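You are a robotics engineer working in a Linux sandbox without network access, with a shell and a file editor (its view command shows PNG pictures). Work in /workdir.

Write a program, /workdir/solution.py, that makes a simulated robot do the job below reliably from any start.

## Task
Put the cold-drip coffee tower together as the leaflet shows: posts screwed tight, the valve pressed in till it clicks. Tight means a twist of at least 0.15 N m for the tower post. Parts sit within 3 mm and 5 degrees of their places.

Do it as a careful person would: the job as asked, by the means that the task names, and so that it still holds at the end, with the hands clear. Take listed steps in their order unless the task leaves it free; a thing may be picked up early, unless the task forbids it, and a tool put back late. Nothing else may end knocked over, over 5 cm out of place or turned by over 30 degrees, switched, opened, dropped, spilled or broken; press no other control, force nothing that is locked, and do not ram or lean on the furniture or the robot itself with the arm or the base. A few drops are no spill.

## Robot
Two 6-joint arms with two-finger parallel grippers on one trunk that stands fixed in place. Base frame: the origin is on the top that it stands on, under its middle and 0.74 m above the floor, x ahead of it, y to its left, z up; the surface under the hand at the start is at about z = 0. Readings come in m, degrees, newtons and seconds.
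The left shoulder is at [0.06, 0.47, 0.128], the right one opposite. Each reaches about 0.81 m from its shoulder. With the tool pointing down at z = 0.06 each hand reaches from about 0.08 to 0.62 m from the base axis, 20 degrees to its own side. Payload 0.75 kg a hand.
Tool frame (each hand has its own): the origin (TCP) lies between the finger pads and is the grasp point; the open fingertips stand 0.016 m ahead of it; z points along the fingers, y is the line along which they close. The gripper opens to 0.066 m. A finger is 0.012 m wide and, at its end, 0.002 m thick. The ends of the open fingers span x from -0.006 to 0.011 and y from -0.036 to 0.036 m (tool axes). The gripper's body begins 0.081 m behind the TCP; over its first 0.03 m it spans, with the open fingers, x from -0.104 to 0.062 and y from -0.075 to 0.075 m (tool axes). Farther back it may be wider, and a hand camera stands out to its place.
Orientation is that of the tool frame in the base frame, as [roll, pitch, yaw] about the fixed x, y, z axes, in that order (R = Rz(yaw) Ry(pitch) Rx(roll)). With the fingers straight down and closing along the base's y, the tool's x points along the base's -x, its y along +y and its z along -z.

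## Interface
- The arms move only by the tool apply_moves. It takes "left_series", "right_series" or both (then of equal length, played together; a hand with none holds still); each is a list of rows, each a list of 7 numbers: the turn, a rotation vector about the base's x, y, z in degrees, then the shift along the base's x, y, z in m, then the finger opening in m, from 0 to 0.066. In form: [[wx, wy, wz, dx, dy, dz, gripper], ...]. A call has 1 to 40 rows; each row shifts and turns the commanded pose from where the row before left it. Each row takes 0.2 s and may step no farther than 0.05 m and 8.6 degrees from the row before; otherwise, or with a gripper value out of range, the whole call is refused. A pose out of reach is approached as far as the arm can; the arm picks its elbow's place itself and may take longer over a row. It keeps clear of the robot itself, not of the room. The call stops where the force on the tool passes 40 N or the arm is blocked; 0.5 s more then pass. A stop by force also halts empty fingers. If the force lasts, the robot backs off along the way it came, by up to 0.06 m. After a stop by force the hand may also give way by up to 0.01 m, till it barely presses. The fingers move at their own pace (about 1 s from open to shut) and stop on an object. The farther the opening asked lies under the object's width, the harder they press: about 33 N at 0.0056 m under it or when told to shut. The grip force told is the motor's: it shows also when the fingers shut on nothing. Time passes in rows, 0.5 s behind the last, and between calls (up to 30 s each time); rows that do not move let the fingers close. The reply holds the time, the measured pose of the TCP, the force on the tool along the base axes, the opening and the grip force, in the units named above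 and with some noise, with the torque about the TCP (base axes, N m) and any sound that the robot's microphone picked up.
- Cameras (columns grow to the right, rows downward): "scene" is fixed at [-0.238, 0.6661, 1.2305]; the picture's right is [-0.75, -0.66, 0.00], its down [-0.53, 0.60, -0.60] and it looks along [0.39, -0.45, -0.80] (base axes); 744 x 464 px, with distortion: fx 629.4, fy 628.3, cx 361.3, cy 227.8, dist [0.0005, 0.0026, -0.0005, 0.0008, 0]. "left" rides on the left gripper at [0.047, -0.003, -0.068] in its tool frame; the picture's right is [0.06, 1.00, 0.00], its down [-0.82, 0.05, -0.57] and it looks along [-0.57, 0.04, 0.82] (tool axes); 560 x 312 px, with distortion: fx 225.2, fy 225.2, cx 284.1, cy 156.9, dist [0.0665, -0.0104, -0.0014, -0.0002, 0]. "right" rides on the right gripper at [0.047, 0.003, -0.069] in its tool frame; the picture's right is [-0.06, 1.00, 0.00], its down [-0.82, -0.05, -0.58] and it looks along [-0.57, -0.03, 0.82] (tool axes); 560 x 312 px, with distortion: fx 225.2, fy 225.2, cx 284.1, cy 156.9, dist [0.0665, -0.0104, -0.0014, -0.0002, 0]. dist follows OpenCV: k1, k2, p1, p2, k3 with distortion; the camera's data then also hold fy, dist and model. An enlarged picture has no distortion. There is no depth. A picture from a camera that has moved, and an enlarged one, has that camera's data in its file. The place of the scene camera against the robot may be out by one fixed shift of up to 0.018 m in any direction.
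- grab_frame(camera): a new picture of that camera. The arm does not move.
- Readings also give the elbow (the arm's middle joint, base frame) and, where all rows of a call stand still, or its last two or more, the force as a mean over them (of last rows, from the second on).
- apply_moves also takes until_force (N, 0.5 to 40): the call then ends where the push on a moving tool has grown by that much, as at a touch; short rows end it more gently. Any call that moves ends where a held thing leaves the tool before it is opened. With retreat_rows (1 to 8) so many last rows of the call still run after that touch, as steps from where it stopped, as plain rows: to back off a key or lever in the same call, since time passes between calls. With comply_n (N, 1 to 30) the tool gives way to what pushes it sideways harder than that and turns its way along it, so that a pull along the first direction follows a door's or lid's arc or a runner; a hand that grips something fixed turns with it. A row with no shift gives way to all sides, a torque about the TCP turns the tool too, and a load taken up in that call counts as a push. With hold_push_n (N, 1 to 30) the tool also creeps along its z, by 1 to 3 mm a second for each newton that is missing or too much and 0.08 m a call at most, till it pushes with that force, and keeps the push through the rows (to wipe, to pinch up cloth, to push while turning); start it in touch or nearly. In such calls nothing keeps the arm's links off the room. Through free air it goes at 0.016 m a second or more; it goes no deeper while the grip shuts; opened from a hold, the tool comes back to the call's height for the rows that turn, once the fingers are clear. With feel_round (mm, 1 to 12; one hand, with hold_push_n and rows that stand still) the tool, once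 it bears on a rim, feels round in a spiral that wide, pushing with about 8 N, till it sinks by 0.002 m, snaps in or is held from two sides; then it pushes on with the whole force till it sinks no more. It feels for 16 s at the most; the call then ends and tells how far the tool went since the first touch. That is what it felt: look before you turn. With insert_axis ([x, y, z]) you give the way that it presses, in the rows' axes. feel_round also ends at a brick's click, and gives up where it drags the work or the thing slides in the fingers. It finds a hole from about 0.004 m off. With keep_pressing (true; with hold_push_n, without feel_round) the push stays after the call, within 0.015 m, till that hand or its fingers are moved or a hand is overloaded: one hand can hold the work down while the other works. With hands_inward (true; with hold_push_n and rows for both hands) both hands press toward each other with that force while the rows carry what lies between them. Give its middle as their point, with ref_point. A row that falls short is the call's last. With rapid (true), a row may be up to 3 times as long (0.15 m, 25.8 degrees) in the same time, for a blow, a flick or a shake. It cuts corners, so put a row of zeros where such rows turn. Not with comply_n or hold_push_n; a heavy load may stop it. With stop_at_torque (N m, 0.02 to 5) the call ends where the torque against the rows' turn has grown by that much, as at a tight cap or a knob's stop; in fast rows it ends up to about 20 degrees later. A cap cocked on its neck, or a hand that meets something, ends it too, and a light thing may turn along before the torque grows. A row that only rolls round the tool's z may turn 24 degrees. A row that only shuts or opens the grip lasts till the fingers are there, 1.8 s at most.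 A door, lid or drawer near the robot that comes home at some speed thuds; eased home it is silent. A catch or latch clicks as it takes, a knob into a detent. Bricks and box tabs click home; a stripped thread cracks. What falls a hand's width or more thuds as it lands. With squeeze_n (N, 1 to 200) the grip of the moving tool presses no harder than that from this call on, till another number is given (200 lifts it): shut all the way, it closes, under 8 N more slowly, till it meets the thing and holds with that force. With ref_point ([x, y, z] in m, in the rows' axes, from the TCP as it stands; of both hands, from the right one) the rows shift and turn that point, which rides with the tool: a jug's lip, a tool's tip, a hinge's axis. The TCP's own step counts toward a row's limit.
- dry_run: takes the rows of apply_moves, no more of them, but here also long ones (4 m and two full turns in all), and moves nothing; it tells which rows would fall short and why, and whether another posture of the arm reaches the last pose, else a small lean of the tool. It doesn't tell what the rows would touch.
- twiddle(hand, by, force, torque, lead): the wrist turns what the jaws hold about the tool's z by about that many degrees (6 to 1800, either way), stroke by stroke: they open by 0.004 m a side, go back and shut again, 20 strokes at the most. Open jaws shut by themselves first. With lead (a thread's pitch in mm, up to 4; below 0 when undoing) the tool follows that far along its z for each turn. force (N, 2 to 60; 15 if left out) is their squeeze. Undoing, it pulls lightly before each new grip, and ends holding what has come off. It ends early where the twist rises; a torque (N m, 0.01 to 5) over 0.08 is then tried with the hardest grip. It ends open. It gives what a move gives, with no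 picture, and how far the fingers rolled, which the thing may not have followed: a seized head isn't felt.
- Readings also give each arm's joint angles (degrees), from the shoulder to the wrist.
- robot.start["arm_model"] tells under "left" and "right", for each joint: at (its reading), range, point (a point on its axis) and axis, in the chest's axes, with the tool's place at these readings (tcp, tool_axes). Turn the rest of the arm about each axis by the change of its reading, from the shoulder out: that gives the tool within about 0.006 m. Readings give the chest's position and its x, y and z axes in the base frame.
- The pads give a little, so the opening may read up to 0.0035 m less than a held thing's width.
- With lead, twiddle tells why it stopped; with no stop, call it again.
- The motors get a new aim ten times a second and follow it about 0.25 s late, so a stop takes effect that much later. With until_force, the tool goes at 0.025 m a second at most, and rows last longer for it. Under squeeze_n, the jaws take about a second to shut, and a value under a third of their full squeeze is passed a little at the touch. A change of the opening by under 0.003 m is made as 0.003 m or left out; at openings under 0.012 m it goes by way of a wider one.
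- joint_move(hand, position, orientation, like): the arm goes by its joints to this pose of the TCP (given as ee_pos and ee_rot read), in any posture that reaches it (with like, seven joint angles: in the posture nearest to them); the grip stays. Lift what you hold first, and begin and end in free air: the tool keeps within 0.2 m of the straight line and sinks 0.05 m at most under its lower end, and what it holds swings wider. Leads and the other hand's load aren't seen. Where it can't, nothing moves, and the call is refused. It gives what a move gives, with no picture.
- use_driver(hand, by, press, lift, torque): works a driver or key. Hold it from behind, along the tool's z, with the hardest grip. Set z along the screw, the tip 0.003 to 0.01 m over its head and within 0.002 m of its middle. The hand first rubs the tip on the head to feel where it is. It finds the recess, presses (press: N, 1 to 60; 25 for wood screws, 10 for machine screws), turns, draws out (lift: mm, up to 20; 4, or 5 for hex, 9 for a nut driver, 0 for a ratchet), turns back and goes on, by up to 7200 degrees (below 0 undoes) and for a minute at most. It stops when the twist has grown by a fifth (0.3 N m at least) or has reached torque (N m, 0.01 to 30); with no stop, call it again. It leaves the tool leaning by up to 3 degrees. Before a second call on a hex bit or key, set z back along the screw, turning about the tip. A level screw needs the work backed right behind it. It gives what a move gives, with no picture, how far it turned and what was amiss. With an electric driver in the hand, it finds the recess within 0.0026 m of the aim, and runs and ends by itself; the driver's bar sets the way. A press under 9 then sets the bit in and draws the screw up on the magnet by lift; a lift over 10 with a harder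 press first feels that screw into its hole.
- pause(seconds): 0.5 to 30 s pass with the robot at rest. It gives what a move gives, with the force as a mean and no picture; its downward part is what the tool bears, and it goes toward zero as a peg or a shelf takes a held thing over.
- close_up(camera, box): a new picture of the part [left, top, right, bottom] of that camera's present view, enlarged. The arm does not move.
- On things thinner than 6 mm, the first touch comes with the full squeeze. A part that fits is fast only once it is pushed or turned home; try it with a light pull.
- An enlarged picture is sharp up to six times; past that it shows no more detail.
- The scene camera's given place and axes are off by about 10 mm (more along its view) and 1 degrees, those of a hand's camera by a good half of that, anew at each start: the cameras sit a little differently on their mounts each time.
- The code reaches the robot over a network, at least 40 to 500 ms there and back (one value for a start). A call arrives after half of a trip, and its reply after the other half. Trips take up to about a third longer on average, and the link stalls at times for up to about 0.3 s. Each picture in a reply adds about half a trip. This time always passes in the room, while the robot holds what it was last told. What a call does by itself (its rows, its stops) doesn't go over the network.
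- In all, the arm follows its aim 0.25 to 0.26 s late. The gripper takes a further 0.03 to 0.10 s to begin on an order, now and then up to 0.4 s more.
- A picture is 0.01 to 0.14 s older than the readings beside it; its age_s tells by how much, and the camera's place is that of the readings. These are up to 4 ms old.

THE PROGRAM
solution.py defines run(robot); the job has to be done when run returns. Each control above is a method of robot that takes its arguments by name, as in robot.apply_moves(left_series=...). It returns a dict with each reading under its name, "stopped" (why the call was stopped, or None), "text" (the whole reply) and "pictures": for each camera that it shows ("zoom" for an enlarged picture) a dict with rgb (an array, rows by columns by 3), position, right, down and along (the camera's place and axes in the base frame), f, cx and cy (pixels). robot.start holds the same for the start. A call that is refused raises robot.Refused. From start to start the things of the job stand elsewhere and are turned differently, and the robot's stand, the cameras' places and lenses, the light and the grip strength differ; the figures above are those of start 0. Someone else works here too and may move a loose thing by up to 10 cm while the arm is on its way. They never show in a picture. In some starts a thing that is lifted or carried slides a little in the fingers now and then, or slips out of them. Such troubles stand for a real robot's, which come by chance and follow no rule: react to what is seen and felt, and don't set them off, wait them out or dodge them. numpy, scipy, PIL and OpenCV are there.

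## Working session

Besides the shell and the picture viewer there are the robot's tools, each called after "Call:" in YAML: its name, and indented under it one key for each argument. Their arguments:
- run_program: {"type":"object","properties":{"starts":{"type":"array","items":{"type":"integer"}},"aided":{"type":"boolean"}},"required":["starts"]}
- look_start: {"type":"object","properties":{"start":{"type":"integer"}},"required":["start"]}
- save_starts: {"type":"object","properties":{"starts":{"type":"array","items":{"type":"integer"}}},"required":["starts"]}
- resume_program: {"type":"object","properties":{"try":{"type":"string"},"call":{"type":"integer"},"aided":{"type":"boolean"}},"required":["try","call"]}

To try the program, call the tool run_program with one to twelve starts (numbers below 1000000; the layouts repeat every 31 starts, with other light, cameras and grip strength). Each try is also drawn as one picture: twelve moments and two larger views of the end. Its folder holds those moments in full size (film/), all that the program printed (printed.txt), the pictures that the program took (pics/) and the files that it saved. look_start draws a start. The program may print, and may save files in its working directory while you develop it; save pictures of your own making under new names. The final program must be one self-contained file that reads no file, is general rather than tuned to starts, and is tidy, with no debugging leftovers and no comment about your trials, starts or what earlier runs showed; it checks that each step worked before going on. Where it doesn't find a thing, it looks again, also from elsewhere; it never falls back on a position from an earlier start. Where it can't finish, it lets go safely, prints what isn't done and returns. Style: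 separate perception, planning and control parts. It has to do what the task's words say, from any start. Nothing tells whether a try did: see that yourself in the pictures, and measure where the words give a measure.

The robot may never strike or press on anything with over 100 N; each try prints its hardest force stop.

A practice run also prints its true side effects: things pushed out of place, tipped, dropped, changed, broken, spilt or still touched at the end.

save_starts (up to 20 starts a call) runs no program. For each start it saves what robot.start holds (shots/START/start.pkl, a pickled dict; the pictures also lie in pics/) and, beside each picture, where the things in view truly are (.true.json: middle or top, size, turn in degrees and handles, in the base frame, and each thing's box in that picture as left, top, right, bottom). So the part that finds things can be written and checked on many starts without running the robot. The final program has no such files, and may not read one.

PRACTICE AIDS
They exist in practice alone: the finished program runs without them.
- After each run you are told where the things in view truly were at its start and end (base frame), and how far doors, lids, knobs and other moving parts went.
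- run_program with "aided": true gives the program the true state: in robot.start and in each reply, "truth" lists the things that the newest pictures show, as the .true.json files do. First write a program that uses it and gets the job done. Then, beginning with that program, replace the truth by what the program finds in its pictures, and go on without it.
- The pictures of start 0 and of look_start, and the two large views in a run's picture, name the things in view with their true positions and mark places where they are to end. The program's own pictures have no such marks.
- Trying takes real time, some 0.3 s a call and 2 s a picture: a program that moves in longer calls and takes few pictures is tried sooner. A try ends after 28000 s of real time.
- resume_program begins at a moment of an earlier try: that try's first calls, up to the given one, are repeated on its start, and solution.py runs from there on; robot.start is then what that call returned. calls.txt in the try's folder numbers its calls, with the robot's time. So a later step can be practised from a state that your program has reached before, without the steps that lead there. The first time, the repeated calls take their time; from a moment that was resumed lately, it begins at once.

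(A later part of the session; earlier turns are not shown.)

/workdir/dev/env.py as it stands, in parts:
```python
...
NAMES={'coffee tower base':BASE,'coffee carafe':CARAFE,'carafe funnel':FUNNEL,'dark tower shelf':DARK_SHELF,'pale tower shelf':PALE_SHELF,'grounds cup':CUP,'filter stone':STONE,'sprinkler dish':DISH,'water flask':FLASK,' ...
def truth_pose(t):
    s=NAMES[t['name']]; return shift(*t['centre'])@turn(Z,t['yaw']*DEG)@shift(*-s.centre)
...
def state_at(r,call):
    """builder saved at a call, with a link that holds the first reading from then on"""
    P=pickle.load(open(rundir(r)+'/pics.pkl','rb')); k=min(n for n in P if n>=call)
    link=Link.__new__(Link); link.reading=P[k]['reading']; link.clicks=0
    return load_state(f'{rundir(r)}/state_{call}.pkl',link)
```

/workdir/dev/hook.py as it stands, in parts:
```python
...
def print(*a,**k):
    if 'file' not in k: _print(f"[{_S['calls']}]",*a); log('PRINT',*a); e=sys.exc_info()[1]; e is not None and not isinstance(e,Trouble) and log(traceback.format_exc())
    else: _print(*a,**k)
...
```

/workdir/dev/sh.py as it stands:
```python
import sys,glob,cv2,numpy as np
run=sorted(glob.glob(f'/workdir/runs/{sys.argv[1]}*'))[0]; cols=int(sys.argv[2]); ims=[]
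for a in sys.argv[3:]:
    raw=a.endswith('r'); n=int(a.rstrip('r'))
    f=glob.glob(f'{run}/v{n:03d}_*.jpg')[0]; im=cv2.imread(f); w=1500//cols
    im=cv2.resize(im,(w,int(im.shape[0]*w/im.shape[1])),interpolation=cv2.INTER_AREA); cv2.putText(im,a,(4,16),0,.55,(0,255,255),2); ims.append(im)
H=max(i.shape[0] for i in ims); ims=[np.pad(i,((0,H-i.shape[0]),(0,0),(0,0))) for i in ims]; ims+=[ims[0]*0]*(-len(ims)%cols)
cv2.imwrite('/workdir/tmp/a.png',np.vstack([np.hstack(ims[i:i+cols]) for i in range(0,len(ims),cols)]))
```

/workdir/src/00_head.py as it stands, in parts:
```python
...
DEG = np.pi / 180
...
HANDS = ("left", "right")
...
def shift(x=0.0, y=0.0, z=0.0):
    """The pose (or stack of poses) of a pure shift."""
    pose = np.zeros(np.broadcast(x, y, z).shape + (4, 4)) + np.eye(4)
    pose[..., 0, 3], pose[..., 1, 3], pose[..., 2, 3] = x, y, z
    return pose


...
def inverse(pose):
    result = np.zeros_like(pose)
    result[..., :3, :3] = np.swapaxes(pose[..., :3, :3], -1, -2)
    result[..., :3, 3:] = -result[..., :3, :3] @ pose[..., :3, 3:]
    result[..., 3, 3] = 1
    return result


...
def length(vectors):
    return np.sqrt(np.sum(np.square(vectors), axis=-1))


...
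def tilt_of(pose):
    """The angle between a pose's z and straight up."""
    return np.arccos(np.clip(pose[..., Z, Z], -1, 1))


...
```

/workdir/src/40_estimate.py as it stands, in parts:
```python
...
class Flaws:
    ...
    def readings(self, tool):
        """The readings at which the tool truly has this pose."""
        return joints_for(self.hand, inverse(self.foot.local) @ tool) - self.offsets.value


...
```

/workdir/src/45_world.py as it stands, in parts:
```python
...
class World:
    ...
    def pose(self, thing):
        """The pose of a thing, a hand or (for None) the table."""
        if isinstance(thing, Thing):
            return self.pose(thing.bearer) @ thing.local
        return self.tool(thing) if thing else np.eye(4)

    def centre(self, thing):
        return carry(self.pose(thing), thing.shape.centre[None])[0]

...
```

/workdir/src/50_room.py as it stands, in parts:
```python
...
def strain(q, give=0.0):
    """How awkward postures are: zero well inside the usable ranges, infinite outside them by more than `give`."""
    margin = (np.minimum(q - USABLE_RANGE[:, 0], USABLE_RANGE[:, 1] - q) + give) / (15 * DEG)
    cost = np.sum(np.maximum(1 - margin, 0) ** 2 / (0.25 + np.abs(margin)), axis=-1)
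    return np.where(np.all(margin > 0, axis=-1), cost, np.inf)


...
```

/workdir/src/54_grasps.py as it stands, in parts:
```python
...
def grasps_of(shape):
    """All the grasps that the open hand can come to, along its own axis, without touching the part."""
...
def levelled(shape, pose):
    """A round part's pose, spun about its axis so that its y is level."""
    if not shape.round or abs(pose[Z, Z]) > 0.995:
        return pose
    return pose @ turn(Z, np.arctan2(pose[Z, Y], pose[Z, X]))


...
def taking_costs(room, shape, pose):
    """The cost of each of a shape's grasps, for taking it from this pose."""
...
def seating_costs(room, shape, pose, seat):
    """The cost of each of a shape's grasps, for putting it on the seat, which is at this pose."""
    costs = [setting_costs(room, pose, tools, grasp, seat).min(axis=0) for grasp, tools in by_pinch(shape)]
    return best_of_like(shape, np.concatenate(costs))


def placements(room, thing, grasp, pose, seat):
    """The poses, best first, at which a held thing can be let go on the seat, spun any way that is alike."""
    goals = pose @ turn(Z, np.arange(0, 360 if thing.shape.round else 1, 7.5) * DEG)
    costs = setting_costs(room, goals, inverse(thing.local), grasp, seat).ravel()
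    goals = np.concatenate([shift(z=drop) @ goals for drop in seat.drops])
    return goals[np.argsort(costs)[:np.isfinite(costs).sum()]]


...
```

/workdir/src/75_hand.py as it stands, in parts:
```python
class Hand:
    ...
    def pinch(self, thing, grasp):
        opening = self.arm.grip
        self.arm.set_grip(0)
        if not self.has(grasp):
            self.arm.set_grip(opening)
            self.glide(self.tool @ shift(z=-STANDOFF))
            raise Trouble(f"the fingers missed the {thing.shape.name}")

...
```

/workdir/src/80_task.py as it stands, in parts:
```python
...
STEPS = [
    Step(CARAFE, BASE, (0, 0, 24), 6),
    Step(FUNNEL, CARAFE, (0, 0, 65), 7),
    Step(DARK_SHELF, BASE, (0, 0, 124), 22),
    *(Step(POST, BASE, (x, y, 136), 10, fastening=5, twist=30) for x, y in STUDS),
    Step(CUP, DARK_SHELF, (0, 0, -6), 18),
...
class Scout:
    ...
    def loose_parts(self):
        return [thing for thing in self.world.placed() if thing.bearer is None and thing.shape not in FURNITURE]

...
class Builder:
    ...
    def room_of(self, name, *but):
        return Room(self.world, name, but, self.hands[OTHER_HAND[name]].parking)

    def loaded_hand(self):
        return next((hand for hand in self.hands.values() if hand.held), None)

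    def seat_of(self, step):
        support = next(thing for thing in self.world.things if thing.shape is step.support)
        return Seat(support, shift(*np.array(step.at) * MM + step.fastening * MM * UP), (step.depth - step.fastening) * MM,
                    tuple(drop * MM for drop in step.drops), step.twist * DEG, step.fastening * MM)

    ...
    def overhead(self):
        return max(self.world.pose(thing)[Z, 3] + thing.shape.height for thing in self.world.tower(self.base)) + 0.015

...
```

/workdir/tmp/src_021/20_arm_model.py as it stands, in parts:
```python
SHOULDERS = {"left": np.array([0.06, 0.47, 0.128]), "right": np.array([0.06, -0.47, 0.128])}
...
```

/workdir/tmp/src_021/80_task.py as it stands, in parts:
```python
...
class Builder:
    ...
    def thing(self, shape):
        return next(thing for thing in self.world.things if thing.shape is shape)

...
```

```bash
cd /workdir; cat src/50_room.py; cat dev/plan.py; awk -F'[][ ]' '$2>=885 && $2<=965' runs/028_start44/log.txt | grep -v -E "glide|shot|travel|fingers|grip|in hand" | cut -c1-200 | head -40
```

```text
# ======================================================================================
# PLANNING
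# ======================================================================================

USABLE_RANGE = np.array([[-150, 150], [-80, 64], [30, 168], [-150, 150], [13, 121], [-167, 167]]) * DEG
FOLDED = np.array([[0, -35, 110, 0, 70, 0], [0, -52, 150, 0, 45, 0], [0, -20, 135, 0, 35, 0]]) * DEG
RAISED = np.array([[0, -35, 85, 0, 70, 0], [0, -10, 60, 0, 85, 0]]) * DEG


def strain(q, give=0.0):
    """How awkward postures are: zero well inside the usable ranges, infinite outside them by more than `give`."""
    margin = (np.minimum(q - USABLE_RANGE[:, 0], USABLE_RANGE[:, 1] - q) + give) / (15 * DEG)
    cost = np.sum(np.maximum(1 - margin, 0) ** 2 / (0.25 + np.abs(margin)), axis=-1)
    return np.where(np.all(margin > 0, axis=-1), cost, np.inf)


def at_waist(q, waist):
    return np.append(waist, q[1:])


@functools.lru_cache(maxsize=512)
def probes(solid, spacing):
    return solid.skin(spacing)


class Room:
    """All that one arm, and what it holds, has to keep clear of."""
    FAR = 0.04
    MARGINS = np.array([15, 15, 15, 15, 15, 7, 1.5, 5, 0]) * MM     # as in `arm_shapes`, then the load

    def __init__(self, world, hand, but=(), other_arm=None, caution=1):
        self.flaws, self.hand = world.flaws[hand], hand
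        self.margins, self.give = caution * self.MARGINS, (1 - caution) * 8 * DEG
        other = OTHER_HAND[hand]
        links = world.links(other) if other_arm is None else world.flaws[other].links(other_arm)
        items = FIXTURES + [(LINKS[0], world.links(hand)[0])] + arm_shapes(links, world.link.opening(other))
        items += [(thing.shape, world.pose(thing)) for thing in world.placed()
                  if thing.bearer != hand and thing not in but]
        self.solids = [(solid, inverse(pose)) for shape, pose in items for solid in shape.bulk]
        skins = [carry(pose, probes(solid, solid.radius / 3)) for shape, pose in items for solid in shape.bulk]
        self.low = np.array([skin.min(axis=0) for skin in skins])
        self.high = np.array([skin.max(axis=0) for skin in skins])

    def clearance(self, q, opening, load=None):
        """For each posture, the room to spare toward things and toward the table.

        The load is a shape and its pose in the tool's axes.
        """
        links = self.flaws.links(q)
        shapes = arm_shapes(links, opening) + ([(load[0], links[-1] @ load[1])] if load else [])
        moving = [(solid, poses, margin) for (shape, poses), margin in zip(shapes, self.margins) for solid in shape.bulk]
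        things, table = np.full((2, len(q)), self.FAR)
        for solid, poses, margin in moving[3:]:
            points = probes(solid, max(5 * MM, 1.3 * margin, solid.radius / 12))
            table = np.minimum(table, (poses[:, Z, :3] @ points.T + poses[:, Z, 3:]).min(axis=1) - margin)
            centres = carry(poses, solid.centre[None])
            apart = length(np.maximum(np.maximum(self.low - centres, centres - self.high), 0)) - solid.radius - margin
            for k in np.argsort(apart.min(axis=0)):
                rows = np.flatnonzero((apart[:, k] < things) & (things > -5 * MM))
                if len(rows):
                    things[rows] = np.minimum(things[rows], self._gap(k, poses[rows], points, margin + things[rows]) - margin)
        return things, table

    def _gap(self, k, poses, points, of_interest):
        solid, to_solid = self.solids[k]
        spots = carry(poses, points)
        outside = np.maximum(self.low[k] - spots, spots - self.high[k]).max(axis=2)
        near = outside < np.maximum(of_interest, 0)[:, None]
        gaps = np.full(near.shape, np.inf)
        gaps[near] = np.maximum(solid.distance(carry(to_solid, spots[near])), outside[near])
        return gaps.min(axis=1)

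    def cost(self, tools, opening):
        """How poor each tool pose is to be at: infinite where it is out of reach or collides."""
        q = self.flaws.readings(tools)
        cost = strain(q, self.give)
        rows = np.flatnonzero(np.isfinite(cost))
        if len(rows):
            things, table = self.clearance(q[rows], opening)
            least = np.minimum(things, table)
            cost[rows] += 2 * np.maximum(1 - things / (12 * MM), 0) ** 2
            cost[rows] += np.where(least > 0, 3 * np.maximum(1 - least / (2.5 * MM), 0) ** 2, np.inf)
        return cost


def travel_between(a, b):
    return length((a - b) * [0.5, 0.5, 0.4, 0.15, 0.2, 0.08])


def waypoints(room, start, goal):
    """Postures that a path may go through: above and behind its ends, folded up, and some at random."""
    tools = room.flaws.links(np.array([start, goal]))[-1]
    poses = [shift(z=height) @ tools for height in (0.04, 0.08, 0.13, 0.19, 0.26)]
    poses += [tools @ shift(z=-distance) for distance in (0.05, 0.11)]
    lifted = room.flaws.readings(np.concatenate(poses))
    shoulder_back = [end - np.eye(6)[SHOULDER] * angle * DEG for end in (start, goal) for angle in (10, 22, 36)]
    folded = np.array([posture + np.array([1, 0, 0, 0, 0, 1]) * (start + share * (goal - start))
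                       for posture in (FOLDED[0], *RAISED) for share in (0, 0.5, 1)])
    random = np.random.default_rng(0)
    nodes = np.vstack([lifted, shoulder_back, folded])
    nodes = nodes[np.isfinite(strain(nodes))]
    nodes = np.vstack([nodes, random.choice(nodes, 30) + random.normal(0, 12 * DEG, (30, 6))])
    return np.vstack([start, goal, nodes[np.isfinite(strain(nodes))]])


def route(room, start, goal, opening, load, margin):
    """A short path of postures that keeps the margin, or near its ends as much as there is there; or None."""
    if not np.all(np.isfinite(goal)):
        return None
    ends = room.flaws.links(np.array([start, goal]))[-1]
    at_ends = np.minimum(*room.clearance(np.array([start, goal]), opening, load)) - 1.5 * MM

    def spare(q):
        tools = room.flaws.links(q)[-1]
        away = length(tools[:, None, :3, 3] - ends[:, :3, 3]) + 0.1 * length(tools[:, None, :3, X] - ends[:, :3, X])
        needed = np.minimum(np.min(at_ends + 0.12 * np.maximum(away - 0.03, 0), axis=1), margin)
        return np.minimum(*room.clearance(q, opening, load)) - needed

    nodes = waypoints(room, start, goal)
    nodes = nodes[spare(nodes) >= 0]
    lengths = travel_between(nodes[:, None], nodes) + 0.03
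    free = set()
    for _ in range(250):
        _, before = csgraph.dijkstra(lengths, indices=0, return_predecessors=True)
        path = [1]
        while path[0] > 0:
            path.insert(0, before[path[0]])
        if path[0] < 0:
            break
        for a, b in zip(path, path[1:]):
            if (a, b) not in free:
                q = np.linspace(nodes[a], nodes[b], int(lengths[a, b] / 0.014) + 2)
                if spare(q[::4]).min() < 0 or spare(q).min() < 0:
                    lengths[a, b] = lengths[b, a] = np.inf
                    break
                free.add((a, b))
        else:
            return nodes[path[1:]]
    return None


exec(open('/workdir/dev/env.py').read())
def plan(run,call,shape=None):
    b=state_at(run,call); w=b.world
    step=STEPS[len(b.done)]; shape=step.shape; seat=b.seat_of(step)
    for v in [t for t in b.scout.loose_parts() if t.shape is shape]:
        t0=time.time(); e=Dispatcher(w,{n:b.room_of(n,v) for n in HANDS},shape,seat).errand(v,[])
        print(run,shape.name,w.centre(v)*1000,round(tilt_of(w.pose(v))/DEG),'cost',round(e.cost,1),e.hand,e.grasp.lean,e.grasp.yaw,e.grasp.pinch.height,bool(e.seat.support),round(time.time()-t0,1))
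    return b
if __name__=='__main__':
    for c in sys.argv[2:]: plan(sys.argv[1],int(c))
[887 1761s 1811]   lowered to 2.8
[888 1761s 1812]    takes True [1.1 1.4 2.9] [ 0.8 -0.3 -0. ] drop 0.0
[893 1768s 1821]    takes True [ 0.4 -1.2  0.1] [-0.2  0.1  0. ] drop 0
[893 1768s 1821]   CHECK cup True [ 0.4 -1.1  0. ] [-0.1  0.1  0. ]
[893 1768s 1821] STATE step 7 filter stone
[893 1768s 1821]   errand 3.7 left 20 direct
[894 1777s 1825]   take left filter stone 38.5 (0, 0) lean 20 yaw 45
[904 1797s 1838]   taken, opening 0.0105
[906 1799s 1841] PRINT filter stone: the filter stone can't be set down as it is held
[906 1799s 1841] STATE recover
[914 1804s 1853]    verify True  err[-1.8 -1.9  0. ] tilt 0.1/0
[914 1804s 1853] PRINT filter stone: the filter stone can't be set down as it is held
[914 1804s 1853] STATE recover
[922 1814s 1865]    verify True  err[-1.8 -1.9  0. ] tilt 0.1/0
[922 1814s 1866]   PUT DOWN [250.   0.]
[936 1842s 1887]   lowered to 0.6
[938 1846s 1889] STATE recover
[946 1855s 1901]    verify True  err[-1.8 -1.9  0. ] tilt 0.1/0
[946 1855s 1901]   errand 4.3 left 20 direct
[946 1855s 1901]   take left filter stone 38.5 (0, 0) lean 20 yaw 180
[957 1884s 1916]   taken, opening 0.0105
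[959 1887s 1919] PRINT filter stone: the filter stone can't be set down as it is held
[959 1887s 1919] STATE recover
```

```bash
cd /workdir && awk -F'[][ ]' '$2>=903 && $2<=906' runs/028_start44/log.txt | cut -c1-200; cat > dev/t10.py <<'E'
exec(open('/workdir/dev/env.py').read())
b=state_at('028_start44',906); w=b.world; h=b.loaded_hand(); thing=h.held; seat=b.seat_of(STEPS[7])
print(h.grasp.lean,h.arm.q/DEG, w.pose(b.base)[:3,3])
room=h.room(caution=.4)
G=placements(room,thing,h.grasp,seat.pose(w),seat); print(len(G),'overhead',b.overhead())
for goal in G[:4]:
    heights = np.linspace(max(b.overhead() - goal[Z, 3], seat.depth + 0.02), seat.depth + 0.01, 8)
    tools = shift(z=heights) @ goal @ inverse(thing.local)
    q=h.flaws.readings(tools); print(goal[Z,3],heights*1000,strain(q),q[-1]/DEG)
print(sorted(set((G[:,Z,3]*1000).round())))
E
python3 dev/t10.py
```

```text
[903 1796s 1837]       glide touch [ 0.3 -0.6  1. ] [0.1 0.2 0.2] F [0.2, -1.2, 2.1] T [0.13, 0.02, 0.02] z 51.5
[904 1797s 1838]       grip 0 -> 10.5 33.5
[904 1797s 1838]   taken, opening 0.0105
[905 1799s 1840]       glide  [-0.  -0.1 -0.9] [0.4 0.1 0.2] F [0.1, 0.0, -3.9] T [-0.12, -0.08, -0.04] z 90.7
[906 1799s 1841]    shot left f524 0.1s filter:Y 0.76/0.89/1 | err[-1.8  0.3 -0.8] tilt 1.2/1
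[906 1799s 1841]   in hand [ 0.1 -0.   0.5] [-0.  -0.7  0. ]
[906 1799s 1841] PRINT filter stone: the filter stone can't be set down as it is held
[906 1799s 1841] STATE recover
20 [ -70.7    41.48   55.16   16.44   92.57 -117.31] [0.46 0.05 0.  ]
24 overhead 0.2507475082530609
0.14761970643040795 [103.13  97.32  91.52  85.72  79.91  74.11  68.3   62.5 ] [inf inf inf inf inf inf inf inf] [-46.57  38.54  27.02   0.92  95.    -6.63]
0.14761970643040795 [103.13  97.32  91.52  85.72  79.91  74.11  68.3   62.5 ] [inf inf inf inf inf inf inf inf] [-47.56  39.65  24.94   3.7   96.45 -14.29]
0.15261970643040795 [98.13 93.04 87.95 82.86 77.77 72.68 67.59 62.5 ] [inf inf inf inf inf inf inf inf] [-46.57  40.25  22.75   0.93  97.56  -6.53]
0.14761970643040795 [103.13  97.32  91.52  85.72  79.91  74.11  68.3   62.5 ] [inf inf inf inf inf inf inf inf] [-45.57  38.31  27.44  -1.89  94.7    1.15]
[np.float64(144.0), np.float64(148.0), np.float64(153.0), np.float64(158.0)]
```

```bash
cd /workdir && cat > dev/t11.py <<'E'
exec(open('/workdir/dev/env.py').read())
import json
seen={}
for r in sorted(glob.glob('/workdir/runs/02[3-8]_start*')):
    k=int(r.split('start')[-1])%31
    if k in seen or not os.path.exists(r+'/pics.pkl'): continue
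    P=pickle.load(open(r+'/pics.pkl','rb')); tr={}
    for n in sorted(P)[:12]:
        for t in P[n]['truth'] or []:
            if 'centre' in t: tr.setdefault(t['name'],t)
    if 'coffee tower base' in tr: seen[k]=tr
for k,tr in sorted(seen.items()):
    B=truth_pose(tr['coffee tower base']); d=lambda p:min(length((p-SHOULDERS[h])[:2]) for h in HANDS)
    far=sorted(((d(np.array(t['centre'])),n) for n,t in tr.items() if n in NAMES and 'base' not in n),reverse=True)[:2]
    print(k,np.round(tr['coffee tower base']['centre'][:2],3).tolist(),tr['coffee tower base']['yaw'],'%.3f'%d(B[:3,3]),[(round(a,2),n) for a,n in far])
E
python3 dev/t11.py; cat dev/tturn.py | head -30
```

```text
0 [0.187, -0.078] 87.0 0.416 [(np.float64(0.56), 'flask lid'), (np.float64(0.53), 'drip valve')]
1 [0.306, -0.016] 9.0 0.506 [(np.float64(0.71), 'flask lid'), (np.float64(0.63), 'filter stone')]
2 [0.231, 0.121] -15.0 0.399 [(np.float64(0.65), 'filter stone'), (np.float64(0.55), 'drip valve')]
3 [0.433, -0.027] 102.0 0.590 [(np.float64(0.61), 'flask lid'), (np.float64(0.51), 'coffee carafe')]
4 [0.322, 0.084] -85.0 0.460 [(np.float64(0.64), 'drip valve'), (np.float64(0.55), 'grounds cup')]
5 [0.19, -0.032] 98.0 0.463 [(np.float64(0.58), 'grounds cup'), (np.float64(0.57), 'coffee carafe')]
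6 [0.329, 0.038] -91.0 0.502 [(np.float64(0.65), 'grounds cup'), (np.float64(0.58), 'sprinkler dish')]
7 [0.164, 0.115] 95.0 0.373 [(np.float64(0.6), 'water flask'), (np.float64(0.46), 'coffee carafe')]
8 [0.316, -0.045] -101.0 0.492 [(np.float64(0.7), 'filter stone'), (np.float64(0.64), 'water flask')]
9 [0.186, -0.007] 152.0 0.484 [(np.float64(0.56), 'coffee carafe'), (np.float64(0.5), 'carafe funnel')]
10 [0.218, 0.029] -82.0 0.466 [(np.float64(0.64), 'water flask'), (np.float64(0.64), 'drip valve')]
11 [0.154, 0.021] -82.0 0.458 [(np.float64(0.55), 'filter stone'), (np.float64(0.51), 'drip valve')]
12 [0.418, 0.032] 162.0 0.559 [(np.float64(0.52), 'flask lid'), (np.float64(0.51), 'drip valve')]
13 [0.443, 0.052] -178.0 0.557 [(np.float64(0.65), 'sprinkler dish'), (np.float64(0.65), 'drip valve')]
14 [0.237, -0.08] -88.0 0.422 [(np.float64(0.61), 'drip valve'), (np.float64(0.51), 'water flask')]
15 [0.303, -0.048] 79.0 0.492 [(np.float64(0.62), 'drip valve'), (np.float64(0.58), 'flask lid')]
16 [0.311, -0.05] -87.0 0.482 [(np.float64(0.5), 'water flask'), (np.float64(0.5), 'drip valve')]
17 [0.412, 0.058] 179.0 0.532 [(np.float64(0.63), 'flask lid'), (np.float64(0.46), 'coffee carafe')]
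18 [0.324, -0.035] 98.0 0.517 [(np.float64(0.65), 'water flask'), (np.float64(0.49), 'drip valve')]
19 [0.379, -0.069] -45.0 0.499 [(np.float64(0.61), 'flask lid'), (np.float64(0.59), 'grounds cup')]
exec(open('/workdir/dev/env.py').read())
import re
for r in sys.argv[1:]:
  for d in sorted(glob.glob(f'/workdir/runs/{r}*')):
    P=pickle.load(open(d+'/pics.pkl','rb')); L=open(d+'/log.txt').read().split('\n'); out=[]
    num=lambda l:int(re.match(r'\[(\d+) ',l)[1]) if re.match(r'\[(\d+) ',l) else 0
    def yaw(n,pos=None):
        T=P[n]['truth']; b=[t for t in T if t['name']=='coffee tower base']; ps=[t for t in T if t['name']=='tower post' and t['centre'][2]>.15]
        if not ps or not b: return None
        B=truth_pose(b[0]); loc=lambda t:carry(inverse(B),np.array([t['centre']]))[0,:2]
        p=max(ps,key=lambda t:t['centre'][2]) if pos is None else min(ps,key=lambda t:length(loc(t)-pos))
        if pos is not None and length(loc(p)-pos)>.02: return None
        return p['yaw']-b[0]['yaw'],loc(p)
    for i,l in enumerate(L):
        if 'STATE screw' not in l: continue
        j=max(k for k in range(i) if 'swing -30' in L[k]); n0=max(n for n in P if n<num(L[j])); y0=yaw(n0)
        e=next((k for k in range(i+1,len(L)) if 'STATE step' in L[k]),len(L)-1); end=num(L[e]) or max(P)
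        sw=[(float(x.split()[4]),float(x.split()[6])) for x in L[i:e] if ' swing -' in x]
        if not y0: out.append('?'); continue
        ys=[y for n in P if n>=end-1 and (y:=yaw(n,y0[1]))]
        if not ys: out.append('?'); continue
        f=lambda y:(y0[0]-y[0]+180)%360-180
        lean=[x for x in L[i:e] if '  screw ' in x]; lean=lean[0].split('lean')[1].split()[0] if lean else '?'
        out.append(f"lean {lean}: over {f(ys[0]):.0f}/{np.mean([f(y) for y in ys]):.1f} peak {max(t for a,t in sw[-12:]):.2f}")
    print(d.split('/')[-1],' | '.join(out))
```

```bash
cd /workdir && cat src/22_robot_shapes.py src/14_furniture.py; ls runs/028_start41/state_9* runs/028_start43/state_11* runs/028_start43/state_4* runs/028_start45/state_4* runs/028_start47/state_4* | tr '\n' ' '; cat > dev/t10.py <<'E'
exec(open('/workdir/dev/env.py').read())
run,call=sys.argv[1],int(sys.argv[2])
b=state_at(run,call); w=b.world; step=STEPS[len(b.done)]; seat=b.seat_of(step)
for t in [t for t in b.scout.loose_parts() if t.shape is step.shape]:
    T=w.pose(t); print(t.shape.name,w.centre(t)*1000,'tilt',tilt_of(T)/DEG,'axis',T[:3,Z])
    G=grasps_of(t.shape)
    for h in HANDS:
        room=b.room_of(h,t); c=taking_costs(room,t.shape,levelled(t.shape,T)); s=seating_costs(room,t.shape,seat.pose(w),seat)
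        best={}
        for g,x,y in zip(G,c,s):
            k=(g.pinch.height,g.lean); best[k]=(min(best.get(k,(np.inf,))[0],x),y)
        print(h,{k:(round(float(v[0]),1),round(float(v[1]),1)) for k,v in best.items() if np.isfinite(v).any()})
E
python3 dev/t10.py 028_start41 969
```

```text
@functools.lru_cache(maxsize=64)
def finger_ends(opening):
    """The front parts of both fingers, in the tool's axes, at an opening given in millimetres."""
    corners = np.array([(8, 0, 16), (8, 1.75, 16), (-2, 0, 16), (-2, 1.75, 16),
                        (18.8, 2, -40), (18.8, 26.9, -40), (-22.6, 5.7, -40), (-22.6, 26.9, -40)])
    return Shape("fingers", [Hull(BLACK, (corners + [0, opening / 2, 0]) * [1, side, 1]) for side in (1, -1)])


@functools.lru_cache(maxsize=64)
def finger_roots(opening):
    section = ((19, -39), (32, -52), (32, -66), (20, -81), (-22, -39), (-29, -60), (-22, -81))
    corners = np.array([(x, opening / 2 + y, z) for x, z in section for y in (3, 27 if z > -40 else 34)])
    return Shape("finger roots", [Hull(BLACK, corners * [1, side, 1]) for side in (1, -1)])


def fingers(opening):
    millimetres = round(opening / MM, 1)
    return finger_ends(millimetres), finger_roots(millimetres)


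GRIPPER_BODY = Shape("gripper", [
    box(BLACK, (-29, 29), (-75, 75), (-108, -81)), box(BLACK, (-28, 28), (-25, 25), (-150, -108)),
    box(BLACK, (-105, -28), (-32, 32), (-135, -85)), box(BLACK, (28, 64), (-12, 12), (-95, -66))])
# The links behind the gripper, each in the axes that `link_poses` gives it.
LINKS = [
    Shape("turret", [Lathe(BLACK, [(0, -128), (66, -128), (66, -55), (50, -45), (50, 20), (0, 20)])]),
    Shape("upper arm", [box(BLACK, (-22, 22), (-55, 55), (-20, 70)), box(BLACK, (-12, 12), (-22, 22), (70, 235)),
                        box(BLACK, (-22, 78), (-55, 55), (235, 322))]),
    Shape("forearm", [box(BLACK, (-18, 60), (-55, 55), (-20, 20)), box(BLACK, (60, 200), (-24, 24), (-24, 20))]),
    Shape("wrist motors", [box(BLACK, (-100, 15), (-38, 38), (-20, 20))]),
    Shape("wrist", [box(BLACK, (-18, 70), (-28, 28), (-18, 55))])]
ARM_FOOT = Shape("arm foot", [Lathe(BLACK, [(0, 0), (108, 0), (108, 12), (0, 12)]),
                              box(BLACK, (-200, -50), (-55, 55), (0, 55))])
TRUNK = Shape("trunk", [
    Lathe(PLAIN, [(0, 0), (52, 0), (52, 35), (42, 40), (42, 75), (25, 125), (0, 125)]),
    Hull(PLAIN, [(35 - 0.34 * z + x, y, z) for z in (100, 700) for x, y in ((-22, 0), (22, 0), (0, -22), (0, 22))])])
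FIXTURES = [(TRUNK, np.eye(4)), *((ARM_FOOT, shift(x, y)) for x, y, _ in SHOULDERS.values())]


def arm_shapes(links, opening):
    """An arm's shapes with their poses; the fingers come last."""
    return [*zip(LINKS, links), *((shape, links[-1]) for shape in (GRIPPER_BODY, *fingers(opening)))]


def printed(material, xs, heights, layer):
    """A patch on the leaflet's leaning face."""
    corners = [(x, -97 + 0.574 * z - lift, z) for x in xs for z in heights for lift in (0.1 * layer, 0)]
    return Hull(material, corners, painted=True)


LEAFLET = Shape("leaflet", [
    Hull(PLAIN, [(x, y, z) for x in (-210, 210) for y, z in ((-97, 0), (55, 265), (58, 263), (-93, 0))]),
    printed(BLACK, (92, 190), (14, 73), 1), printed(MAPLE, (96, 186), (25, 49), 2),
    printed(PLAIN, (121, 161), (14, 73), 3)], BLACK)
RACK = Shape("rack", [box(OAK, (-130, 130), (-57, 57), (0, 4)),
                      *(box(OAK, (x - 23, x + 23), (y - 4.5, y + 4.5), (4, 12))
                        for x, y in ((102, 0), (43, -46), (43, 46), (-40, 0), (-97, -46), (-97, 46)))])
BLOCK = Shape("block", [box(OAK, (-30, 30), (-85, 85), (0, 26)),
                        spot(PLAIN, 17, 26.02, (0, 50)), spot(PLAIN, 13.5, 26.02, (0, -50))])
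# The things that a part may come to lie on, with the heights at which its underside is then.
BEARERS = {RACK: [8 * MM], BLOCK: [15 * MM, 26 * MM], BASE: [24 * MM], DARK_SHELF: [14 * MM], PALE_SHELF: [20 * MM]}
WORK_AREA = np.array([[-0.04, -0.56], [0.74, 0.54]])
runs/028_start41/state_948.pkl runs/028_start41/state_955.pkl runs/028_start41/state_969.pkl runs/028_start41/state_977.pkl runs/028_start41/state_983.pkl runs/028_start41/state_989.pkl runs/028_start41/state_995.pkl runs/028_start43/state_1112.pkl runs/028_start43/state_1126.pkl runs/028_start43/state_1140.pkl runs/028_start43/state_1146.pkl runs/028_start43/state_1150.pkl runs/028_start43/state_1154.pkl runs/028_start43/state_1158.pkl runs/028_start43/state_1162.pkl runs/028_start43/state_1166.pkl runs/028_start43/state_466.pkl runs/028_start43/state_474.pkl runs/028_start43/state_480.pkl runs/028_start43/state_484.pkl runs/028_start43/state_488.pkl runs/028_start43/state_492.pkl runs/028_start43/state_496.pkl runs/028_start45/state_445.pkl runs/028_start45/state_451.pkl runs/028_start45/state_455.pkl runs/028_start45/state_459.pkl runs/028_start45/state_463.pkl runs/028_start45/state_467.pkl runs/028_start45/state_471.pkl runs/028_start45/state_475.pkl runs/028_start47/state_403.pkl runs/028_start47/state_409.pkl runs/028_start47/state_413.pkl runs/028_start47/state_417.pkl runs/028_start47/state_421.pkl runs/028_start47/state_425.pkl runs/028_start47/state_429.pkl runs/028_start47/state_433.pkl valve [ 716.8  -178.64   19.47] tilt 179.81575400343414 axis [-0.  0. -1.]
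left {(33, -70): (inf, 4.1), (33, -60): (inf, 3.0), (33, -50): (inf, 2.4), (33, -40): (inf, 1.9), (33, -30): (inf, 1.4), (33, -20): (inf, 1.1), (33, -10): (inf, 0.8), (33, 0): (inf, 1.1), (33, 10): (inf, 0.8), (33, 20): (inf, 1.2), (33, 30): (inf, 1.6), (33, 40): (inf, 2.2), (33, 50): (inf, 2.8), (33, 60): (inf, 3.4), (33, 70): (inf, 4.2)}
right {(33, -70): (inf, 3.8), (33, -60): (inf, 3.0), (33, -50): (inf, 2.4), (33, -40): (inf, 1.9), (33, -30): (inf, 1.4), (33, -20): (inf, 1.1), (33, 20): (inf, 1.2), (33, 30): (inf, 1.7), (33, 40): (inf, 2.2), (33, 50): (inf, 2.8), (33, 60): (inf, 3.4), (33, 70): (inf, 4.2)}
```

```bash
cd /workdir && grep -E "valve" runs/028_start41/log.txt | grep -E "MOVED|RECON|reconsider|errand|take " | cut -c1-170 | tail -8; echo; grep -E "valve" runs/028_start43/log.txt | grep -E "MOVED|RECON|reconsider|errand|take " | cut -c1-170 | tail -6; awk -F'[][ ]' '$2>=955 && $2<=970' runs/028_start41/log.txt | cut -c1-150 | grep -v travel; ls runs/028_start41/v9[56]*; cat src/35_search.py
```

```text
[949 1732s 1612]   take right valve 33 (0, 0) lean -20 yaw 225
[953 1742s 1619] MOVED drip valve [ 660. -241.   20.] -> [ 716. -174.   20.] tilt 180 yaw 38.0
[969 1770s 1645] RECONSIDERED valve err[ 1.9 -3.8 -1.7] tilt 179.5/180

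[1112 2006s 1971]   take right valve 33 (0, 0) lean 40 yaw 0
[1140 2057s 2015] RECONSIDERED valve err[-1.4  3.2 -3.9] tilt 179.1/180
[955 1744s 1620]    shot right f526 0.3s valve:N 0.06/1.00 | err[-56.4 -70.9   0. ] tilt 0.0/180
[955 1744s 1621] LOSE valve
[955 1744s 1621] PRINT valve: the valve is not where it was
[955 1744s 1621] STATE recover
[956 1748s 1623]       glide  [-1.   0.7 -0. ] [ 0.2 -0.1  0. ] F [-14.3, -4.0, -2.9] T [0.07, -0.12, 0.02] z 133.8
[963 1753s 1631]    shot scene f1195 1.0s base:Y 0.67/0.53/1, dark s:Y 0.80/0.52/2, pale s:Y 0.94/1.00/1, post:Y 0.91/0.49/4, post:Y 0.95/0.43/4, post
[963 1753s 1631]    verify True  err[ 0.4 -1.6  0. ] tilt 0.0/0
[963 1753s 1631] SEARCH ['valve']
[964 1753s 1633] find; lost: []
[969 1770s 1642] reconsider err[-17.9  12.5  -0. ] tilt 0.0/180
[969 1770s 1642] DISOWN valve
[969 1770s 1642] LOSE valve
[969 1770s 1645] RECONSIDERED valve err[ 1.9 -3.8 -1.7] tilt 179.5/180
[969 1770s 1645] search done; missing []
[969 1770s 1645]   errand inf left -170 direct
[969 1770s 1645] PRINT valve: no hand can bring the valve to its place
[969 1770s 1645] STATE recover
[970 1778s 1649]       glide  [-0.8  1.7  0.4] [0.4 0.2 0.1] F [-11.3, -8.6, -5.8] T [0.05, -0.13, -0.01] z 225.8
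runs/028_start41/v952_right.jpg
runs/028_start41/v955_right.jpg
runs/028_start41/v963_scene.jpg


@dataclass
class Find:
    """A place (base frame) at which a picture seems to show a shape."""
    shape: Shape
    pose: np.ndarray
    score: float
    support: float = 0.0


def on_table(shape, attitude):
    """The pose with this attitude at which the shape just touches the table, its centre over the origin."""
    x, y, _ = attitude[:3, :3] @ shape.centre
    return shift(-x, -y, -carry(attitude, shape.skin)[:, Z].min()) @ attitude


@functools.cache
def resting_tilts(shape):
    """The tilts at which a shape can rest on the table, upright first."""
    if not shape.round:
        return [0.0]
    profile = shape.solids[0].profile
    section = np.vstack([profile, profile * [-1, 1]])
    middle = np.array([0, np.average(shape.skin[:, Z])])
    hull = ConvexHull(section)
    tilts = {0.0}
    for (start, end), (outward, upward, _) in zip(section[hull.simplices], hull.equations):
        if outward > -1e-6 and (middle - start) @ (end - start) > 0 and (middle - end) @ (start - end) > 0:
            tilts.add(round(abs(np.arctan2(outward, -upward)), 3))
    return sorted(tilts)


def attitudes(shape, tilts):
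    """Poses on the table at these tilts, turned every way that looks different."""
    yaws = np.arange(0, 360, 20 if shape.round else 12) * DEG
    return [on_table(shape, turn(Z, yaw) @ turn(Y, tilt))
            for tilt in tilts for yaw in (yaws[:1] if shape.round and np.sin(tilt) < 0.01 else yaws)]


def in_work_area(points):
    return np.all((points[..., :2] > WORK_AREA[0]) & (points[..., :2] < WORK_AREA[1]), axis=-1)


def coloured_solid(shape):
    return next(solid for solid in shape.solids if shape.colour in solid.materials)


def patches(view, camera, shape, count):
    """The middles of the patches of a shape's main colour, as points over the table."""
    level = 2 if view.size[0] > 800 else 1
    evidence = np.maximum(view.maps(level)[1:-1, 1:-1, shape.colour], 0).astype(np.float32) / 70
    size = view.focal * coloured_solid(shape).radius / (1.3 * camera[Z, 3]) / 2 ** level
    smooth = cv2.GaussianBlur(evidence, (0, 0), max(0.3 * size, 1), borderType=cv2.BORDER_CONSTANT)
    rows, columns = np.nonzero((smooth == ndimage.maximum_filter(smooth, int(0.7 * size) + 3)) & (smooth > 0.12))
    rays = view.rays((np.column_stack([columns, rows]) + 0.5) * 2 ** level - 0.5) @ camera[:3, :3].T
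    points = camera[:3, 3] + rays * (min(shape.centre[Z], 0.04) - camera[Z, 3]) / np.minimum(rays[:, Z:], -1e-3)
    order = np.argsort(-smooth[rows, columns])
    return points[order][in_work_area(points[order])][:count]


def search(view, camera, shape, tilts, points):
    """The likeliest poses of a shape that rests near the points at one of the tilts; `camera` is the view's pose."""
    to_camera = inverse(camera)
    ways, solid = attitudes(shape, tilts), coloured_solid(shape)
    reach = max(0.5 * solid.radius, 0.02)
    steps = np.linspace(-reach, reach, 11)
    grid = shift(*np.array(np.meshgrid(steps, steps)).reshape(2, -1))
    finds = []
    for point in points:
        rough = []
        for way in ways:
            pose = shift(*(point - carry(way, solid.centre[None])[0])[:2]) @ way
            template = Template(view, shape, to_camera @ pose, [])
            scores = template.score(to_camera @ grid @ pose, coarser=1)
            rough.append(Find(shape, grid[scores.argmax()] @ pose, scores.max()))
        rough.sort(key=lambda find: -find.score)
        finds += [polished(view, camera, find) for find in rough[:3] if find.score > max(0.15, 0.7 * rough[0].score)]
    return finds


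def polished(view, camera, find):
    """A rough find, moved to where it fits best."""
    shape, pose = find.shape, inverse(camera) @ find.pose
    lean = 7 * DEG if shape in (DARK_SHELF, PALE_SHELF) or tilt_of(find.pose) > 0.1 else 1 * DEG
    step = max(0.08 * min(shape.radius, 0.1), 3 * MM)
    axes = np.kron(np.eye(2), camera[:3, :3].T)
    spread = axes @ np.diag([step, step, 3 * MM + 0.6 * lean * shape.radius, lean, lean, 6 * DEG]) ** 2 @ axes.T
    for width in (1, 0.3):
        pose = best_pose(Template(view, shape, pose, []).score, pose, spread * width ** 2, draws=300)
    match = fit_edges(view, shape, pose, spread, pose, [], 2 ** view.level_for(shape, pose))
    return Find(shape, camera @ (match.pose if match else pose), find.score, match.support if match else 0.0)


def merit(view, camera, find):
    """How sure a find is, judged on the part of it that nothing else accounts for."""
    pose = inverse(camera) @ find.pose
    template = Template(view, find.shape, pose, [])
    share = template.open_share(pose)
    score = template.score(pose[None])[0] / max(share, 0.6)
    return 0.6 * score + 0.4 * min(find.support / max(share, 0.6), 1) - 0.1 * (tilt_of(find.pose) > 0.3)


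def surest(finds, shapes, enough):
    """The best find, once the listed shapes are shared out over the places where something was found."""
    centres = np.array([carry(find.pose, find.shape.centre[None])[0] for find in finds])
    sites = np.argmax(length(centres[:, None, :2] - centres[:, :2]) < 0.025, axis=1)
    margins = np.array([[(find.score - enough) * (find.shape is shape) for find in finds] for shape in shapes])
    table = np.stack([np.max(margins * (sites == site), axis=1).clip(0) for site in range(len(finds))], axis=1)
    row, site = max(zip(*linear_sum_assignment(table, maximize=True)), key=lambda pair: table[pair])
    return finds[np.argmax(margins[row] * (sites == site))] if table[row, site] > 0 else None


def identify(view, camera, shapes):
    """Finds as many of the listed shapes as the picture shows: large before small, upright before toppled."""
    missing, found = list(shapes), []
    for smallest, enough, toppled in ((0.08, 0.8, False), (0.08, 0.68, True), (0, 0.84, False), (0, 0.72, True)):
        finds = [find for shape in dict.fromkeys(missing) if shape.radius > smallest
                 for find in search(view, camera, shape, resting_tilts(shape)[:None if toppled else 1],
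                                    patches(view, camera, shape, 4 + 2 * missing.count(shape)))]
        while finds:
            for find in finds:
                find.score = merit(view, camera, find)
            best = surest(finds, missing, enough)
            if best is None:
                break
            found.append(best)
            missing.remove(best.shape)
            view.claim(best.shape, inverse(camera) @ best.pose)
            finds = [find for find in finds if find.shape in missing and find is not best and find.score > 0.4]
    return found


def likeliest_pose(views, shape, pose, floors):
    """How a shape lies near a pose, on one of the floors, by the vote of some views with their cameras' poses."""
    rivals = [Find(shape, pose, 0.0)]
    for (view, camera), floor in itertools.product(views, floors):
        finds = search(view, shift(z=-floor) @ camera, shape, resting_tilts(shape), carry(pose, shape.centre[None]))
        rivals += [Find(shape, shift(z=floor) @ find.pose, find.score) for find in finds]
    votes = [sum(merit(view, camera, polished(view, camera, find)) for view, camera in views) for find in rivals]
    return rivals[np.argmax(votes)].pose
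```

```bash
cd /workdir && cat >> dev/t11.py <<'E'
print()
for n in NAMES: print(n,[tr[n]['tilt'] if n in tr else None for k,tr in sorted(seen.items())])
E
python3 dev/t11.py | tail -12; grep -n "valve" runs/028_start41/log.txt | grep -o "^[0-9]*:\[[0-9]* \|valve:[YN?] [0-9./]*\|valve .*tilt.*" | tr '\n' ' ' | cut -c1-1200; python3 dev/sh.py 028_start41 2 952 955
```

```text
coffee tower base [0, 0, 0, 0, 0, 0, 0, 0, 0, 0, 0, 0, 0, 0, 0, 0, 0, 0, 0, 0]
coffee carafe [0, 0, 0, 0, 0, 0, 0, 0, 0, 0, 0, 0, 0, 0, 0, 0, 0, 0, 0, 0]
carafe funnel [0, 0, 0, 0, 0, 0, 0, 0, 0, 0, 0, 0, 0, 0, 0, 0, 0, 0, 0, 0]
dark tower shelf [0, 0, 7, 6, 6, 0, 0, 7, 8, 6, 0, 0, 6, 13, 7, 15, 7, 6, 2, 8]
pale tower shelf [6, 6, 7, 0, 0, 0, 5, 0, 0, 7, 5, 6, 12, 9, 0, 0, 0, 5, 0, 10]
grounds cup [0, 0, 0, 0, 0, 0, 0, 0, 0, 0, 0, 0, 0, 0, 0, 0, 0, 0, 0, 0]
filter stone [0, 0, 0, 0, 0, 0, 0, 0, 0, 0, 0, 0, 0, 0, 0, 0, 0, 0, 0, 0]
sprinkler dish [0, 0, 0, 0, 0, 0, 0, 0, 0, 0, 0, 0, 0, 0, 0, 0, 0, 0, 0, 0]
water flask [0, 0, 26, 0, 0, 26, 0, 0, 0, 0, 0, 26, 0, 0, 0, 0, 23, 0, 0, 0]
flask lid [0, 0, 0, 0, 0, 0, 0, 0, 0, 0, 0, 0, 0, 0, 0, 0, 0, 0, 0, 0]
tower post [0, 0, 0, 0, 0, 0, 0, 0, 0, 0, 0, 0, 0, 0, 0, 0, 0, 0, 0, 0]
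drip valve [0, 0, 0, 0, 0, 48, 0, 0, 0, 0, 0, 0, 0, 0, 0, 0, 0, 0, 0, 0]
1:[10  39:[35  valve:Y 0.92/0.86/2 57:[35  valve [ 660.3 -245.    20. ] err[ 0.3 -4.  -0. ] tilt 0.0/0 87:[59  valve:Y 0.94/1.00/0 125:[89  valve:Y 0.94/1.00/0 217:[159  valve:Y 0.94/1.00/0 309:[227  valve:Y 0.95/1.00/0 397:[295  valve:Y 0.94/1.00/0 580:[435  valve:Y 0.92/1.00/0 925:[700  valve:Y 0.93/1.00/1 1016:[768  valve:Y 0.93/1.00/1 1107:[835  valve:Y 0.93/1.00/1 1201:[906  valve:Y 0.94/1.00/1 1258:[948  1261:[949  1264:[952  valve:Y 0.96/1.00/1 1266:[953  valve [ 660. -241.   20.] -> [ 716. -174.   20.] tilt 180 yaw 38.0 1269:[955  valve:N 0.06/1.00 1270:[955  1271:[955  1277:[963  1282:[969  1283:[969  1284:[969  valve err[ 1.9 -3.8 -1.7] tilt 179.5/180 1287:[969  1291:[977  valve:Y 0.89/1.00/2 1294:[977  1296:[983  valve:Y 0.88/1.00/0 1299:[983  1301:[989  valve:Y 0.89/1.00/2 1304:[989  1306:[995  valve:Y 0.89/1.00/2 1309:[995  1311:[1001  valve:Y 0.89/1.00/2 1314:[1001  1316:[1007  valve:Y 0.89/1.00/0 1319:[1007  1321:[1013  valve:Y 0.88/1.00/2 1324:[1013  1325:[1013  1326:[1013  
```

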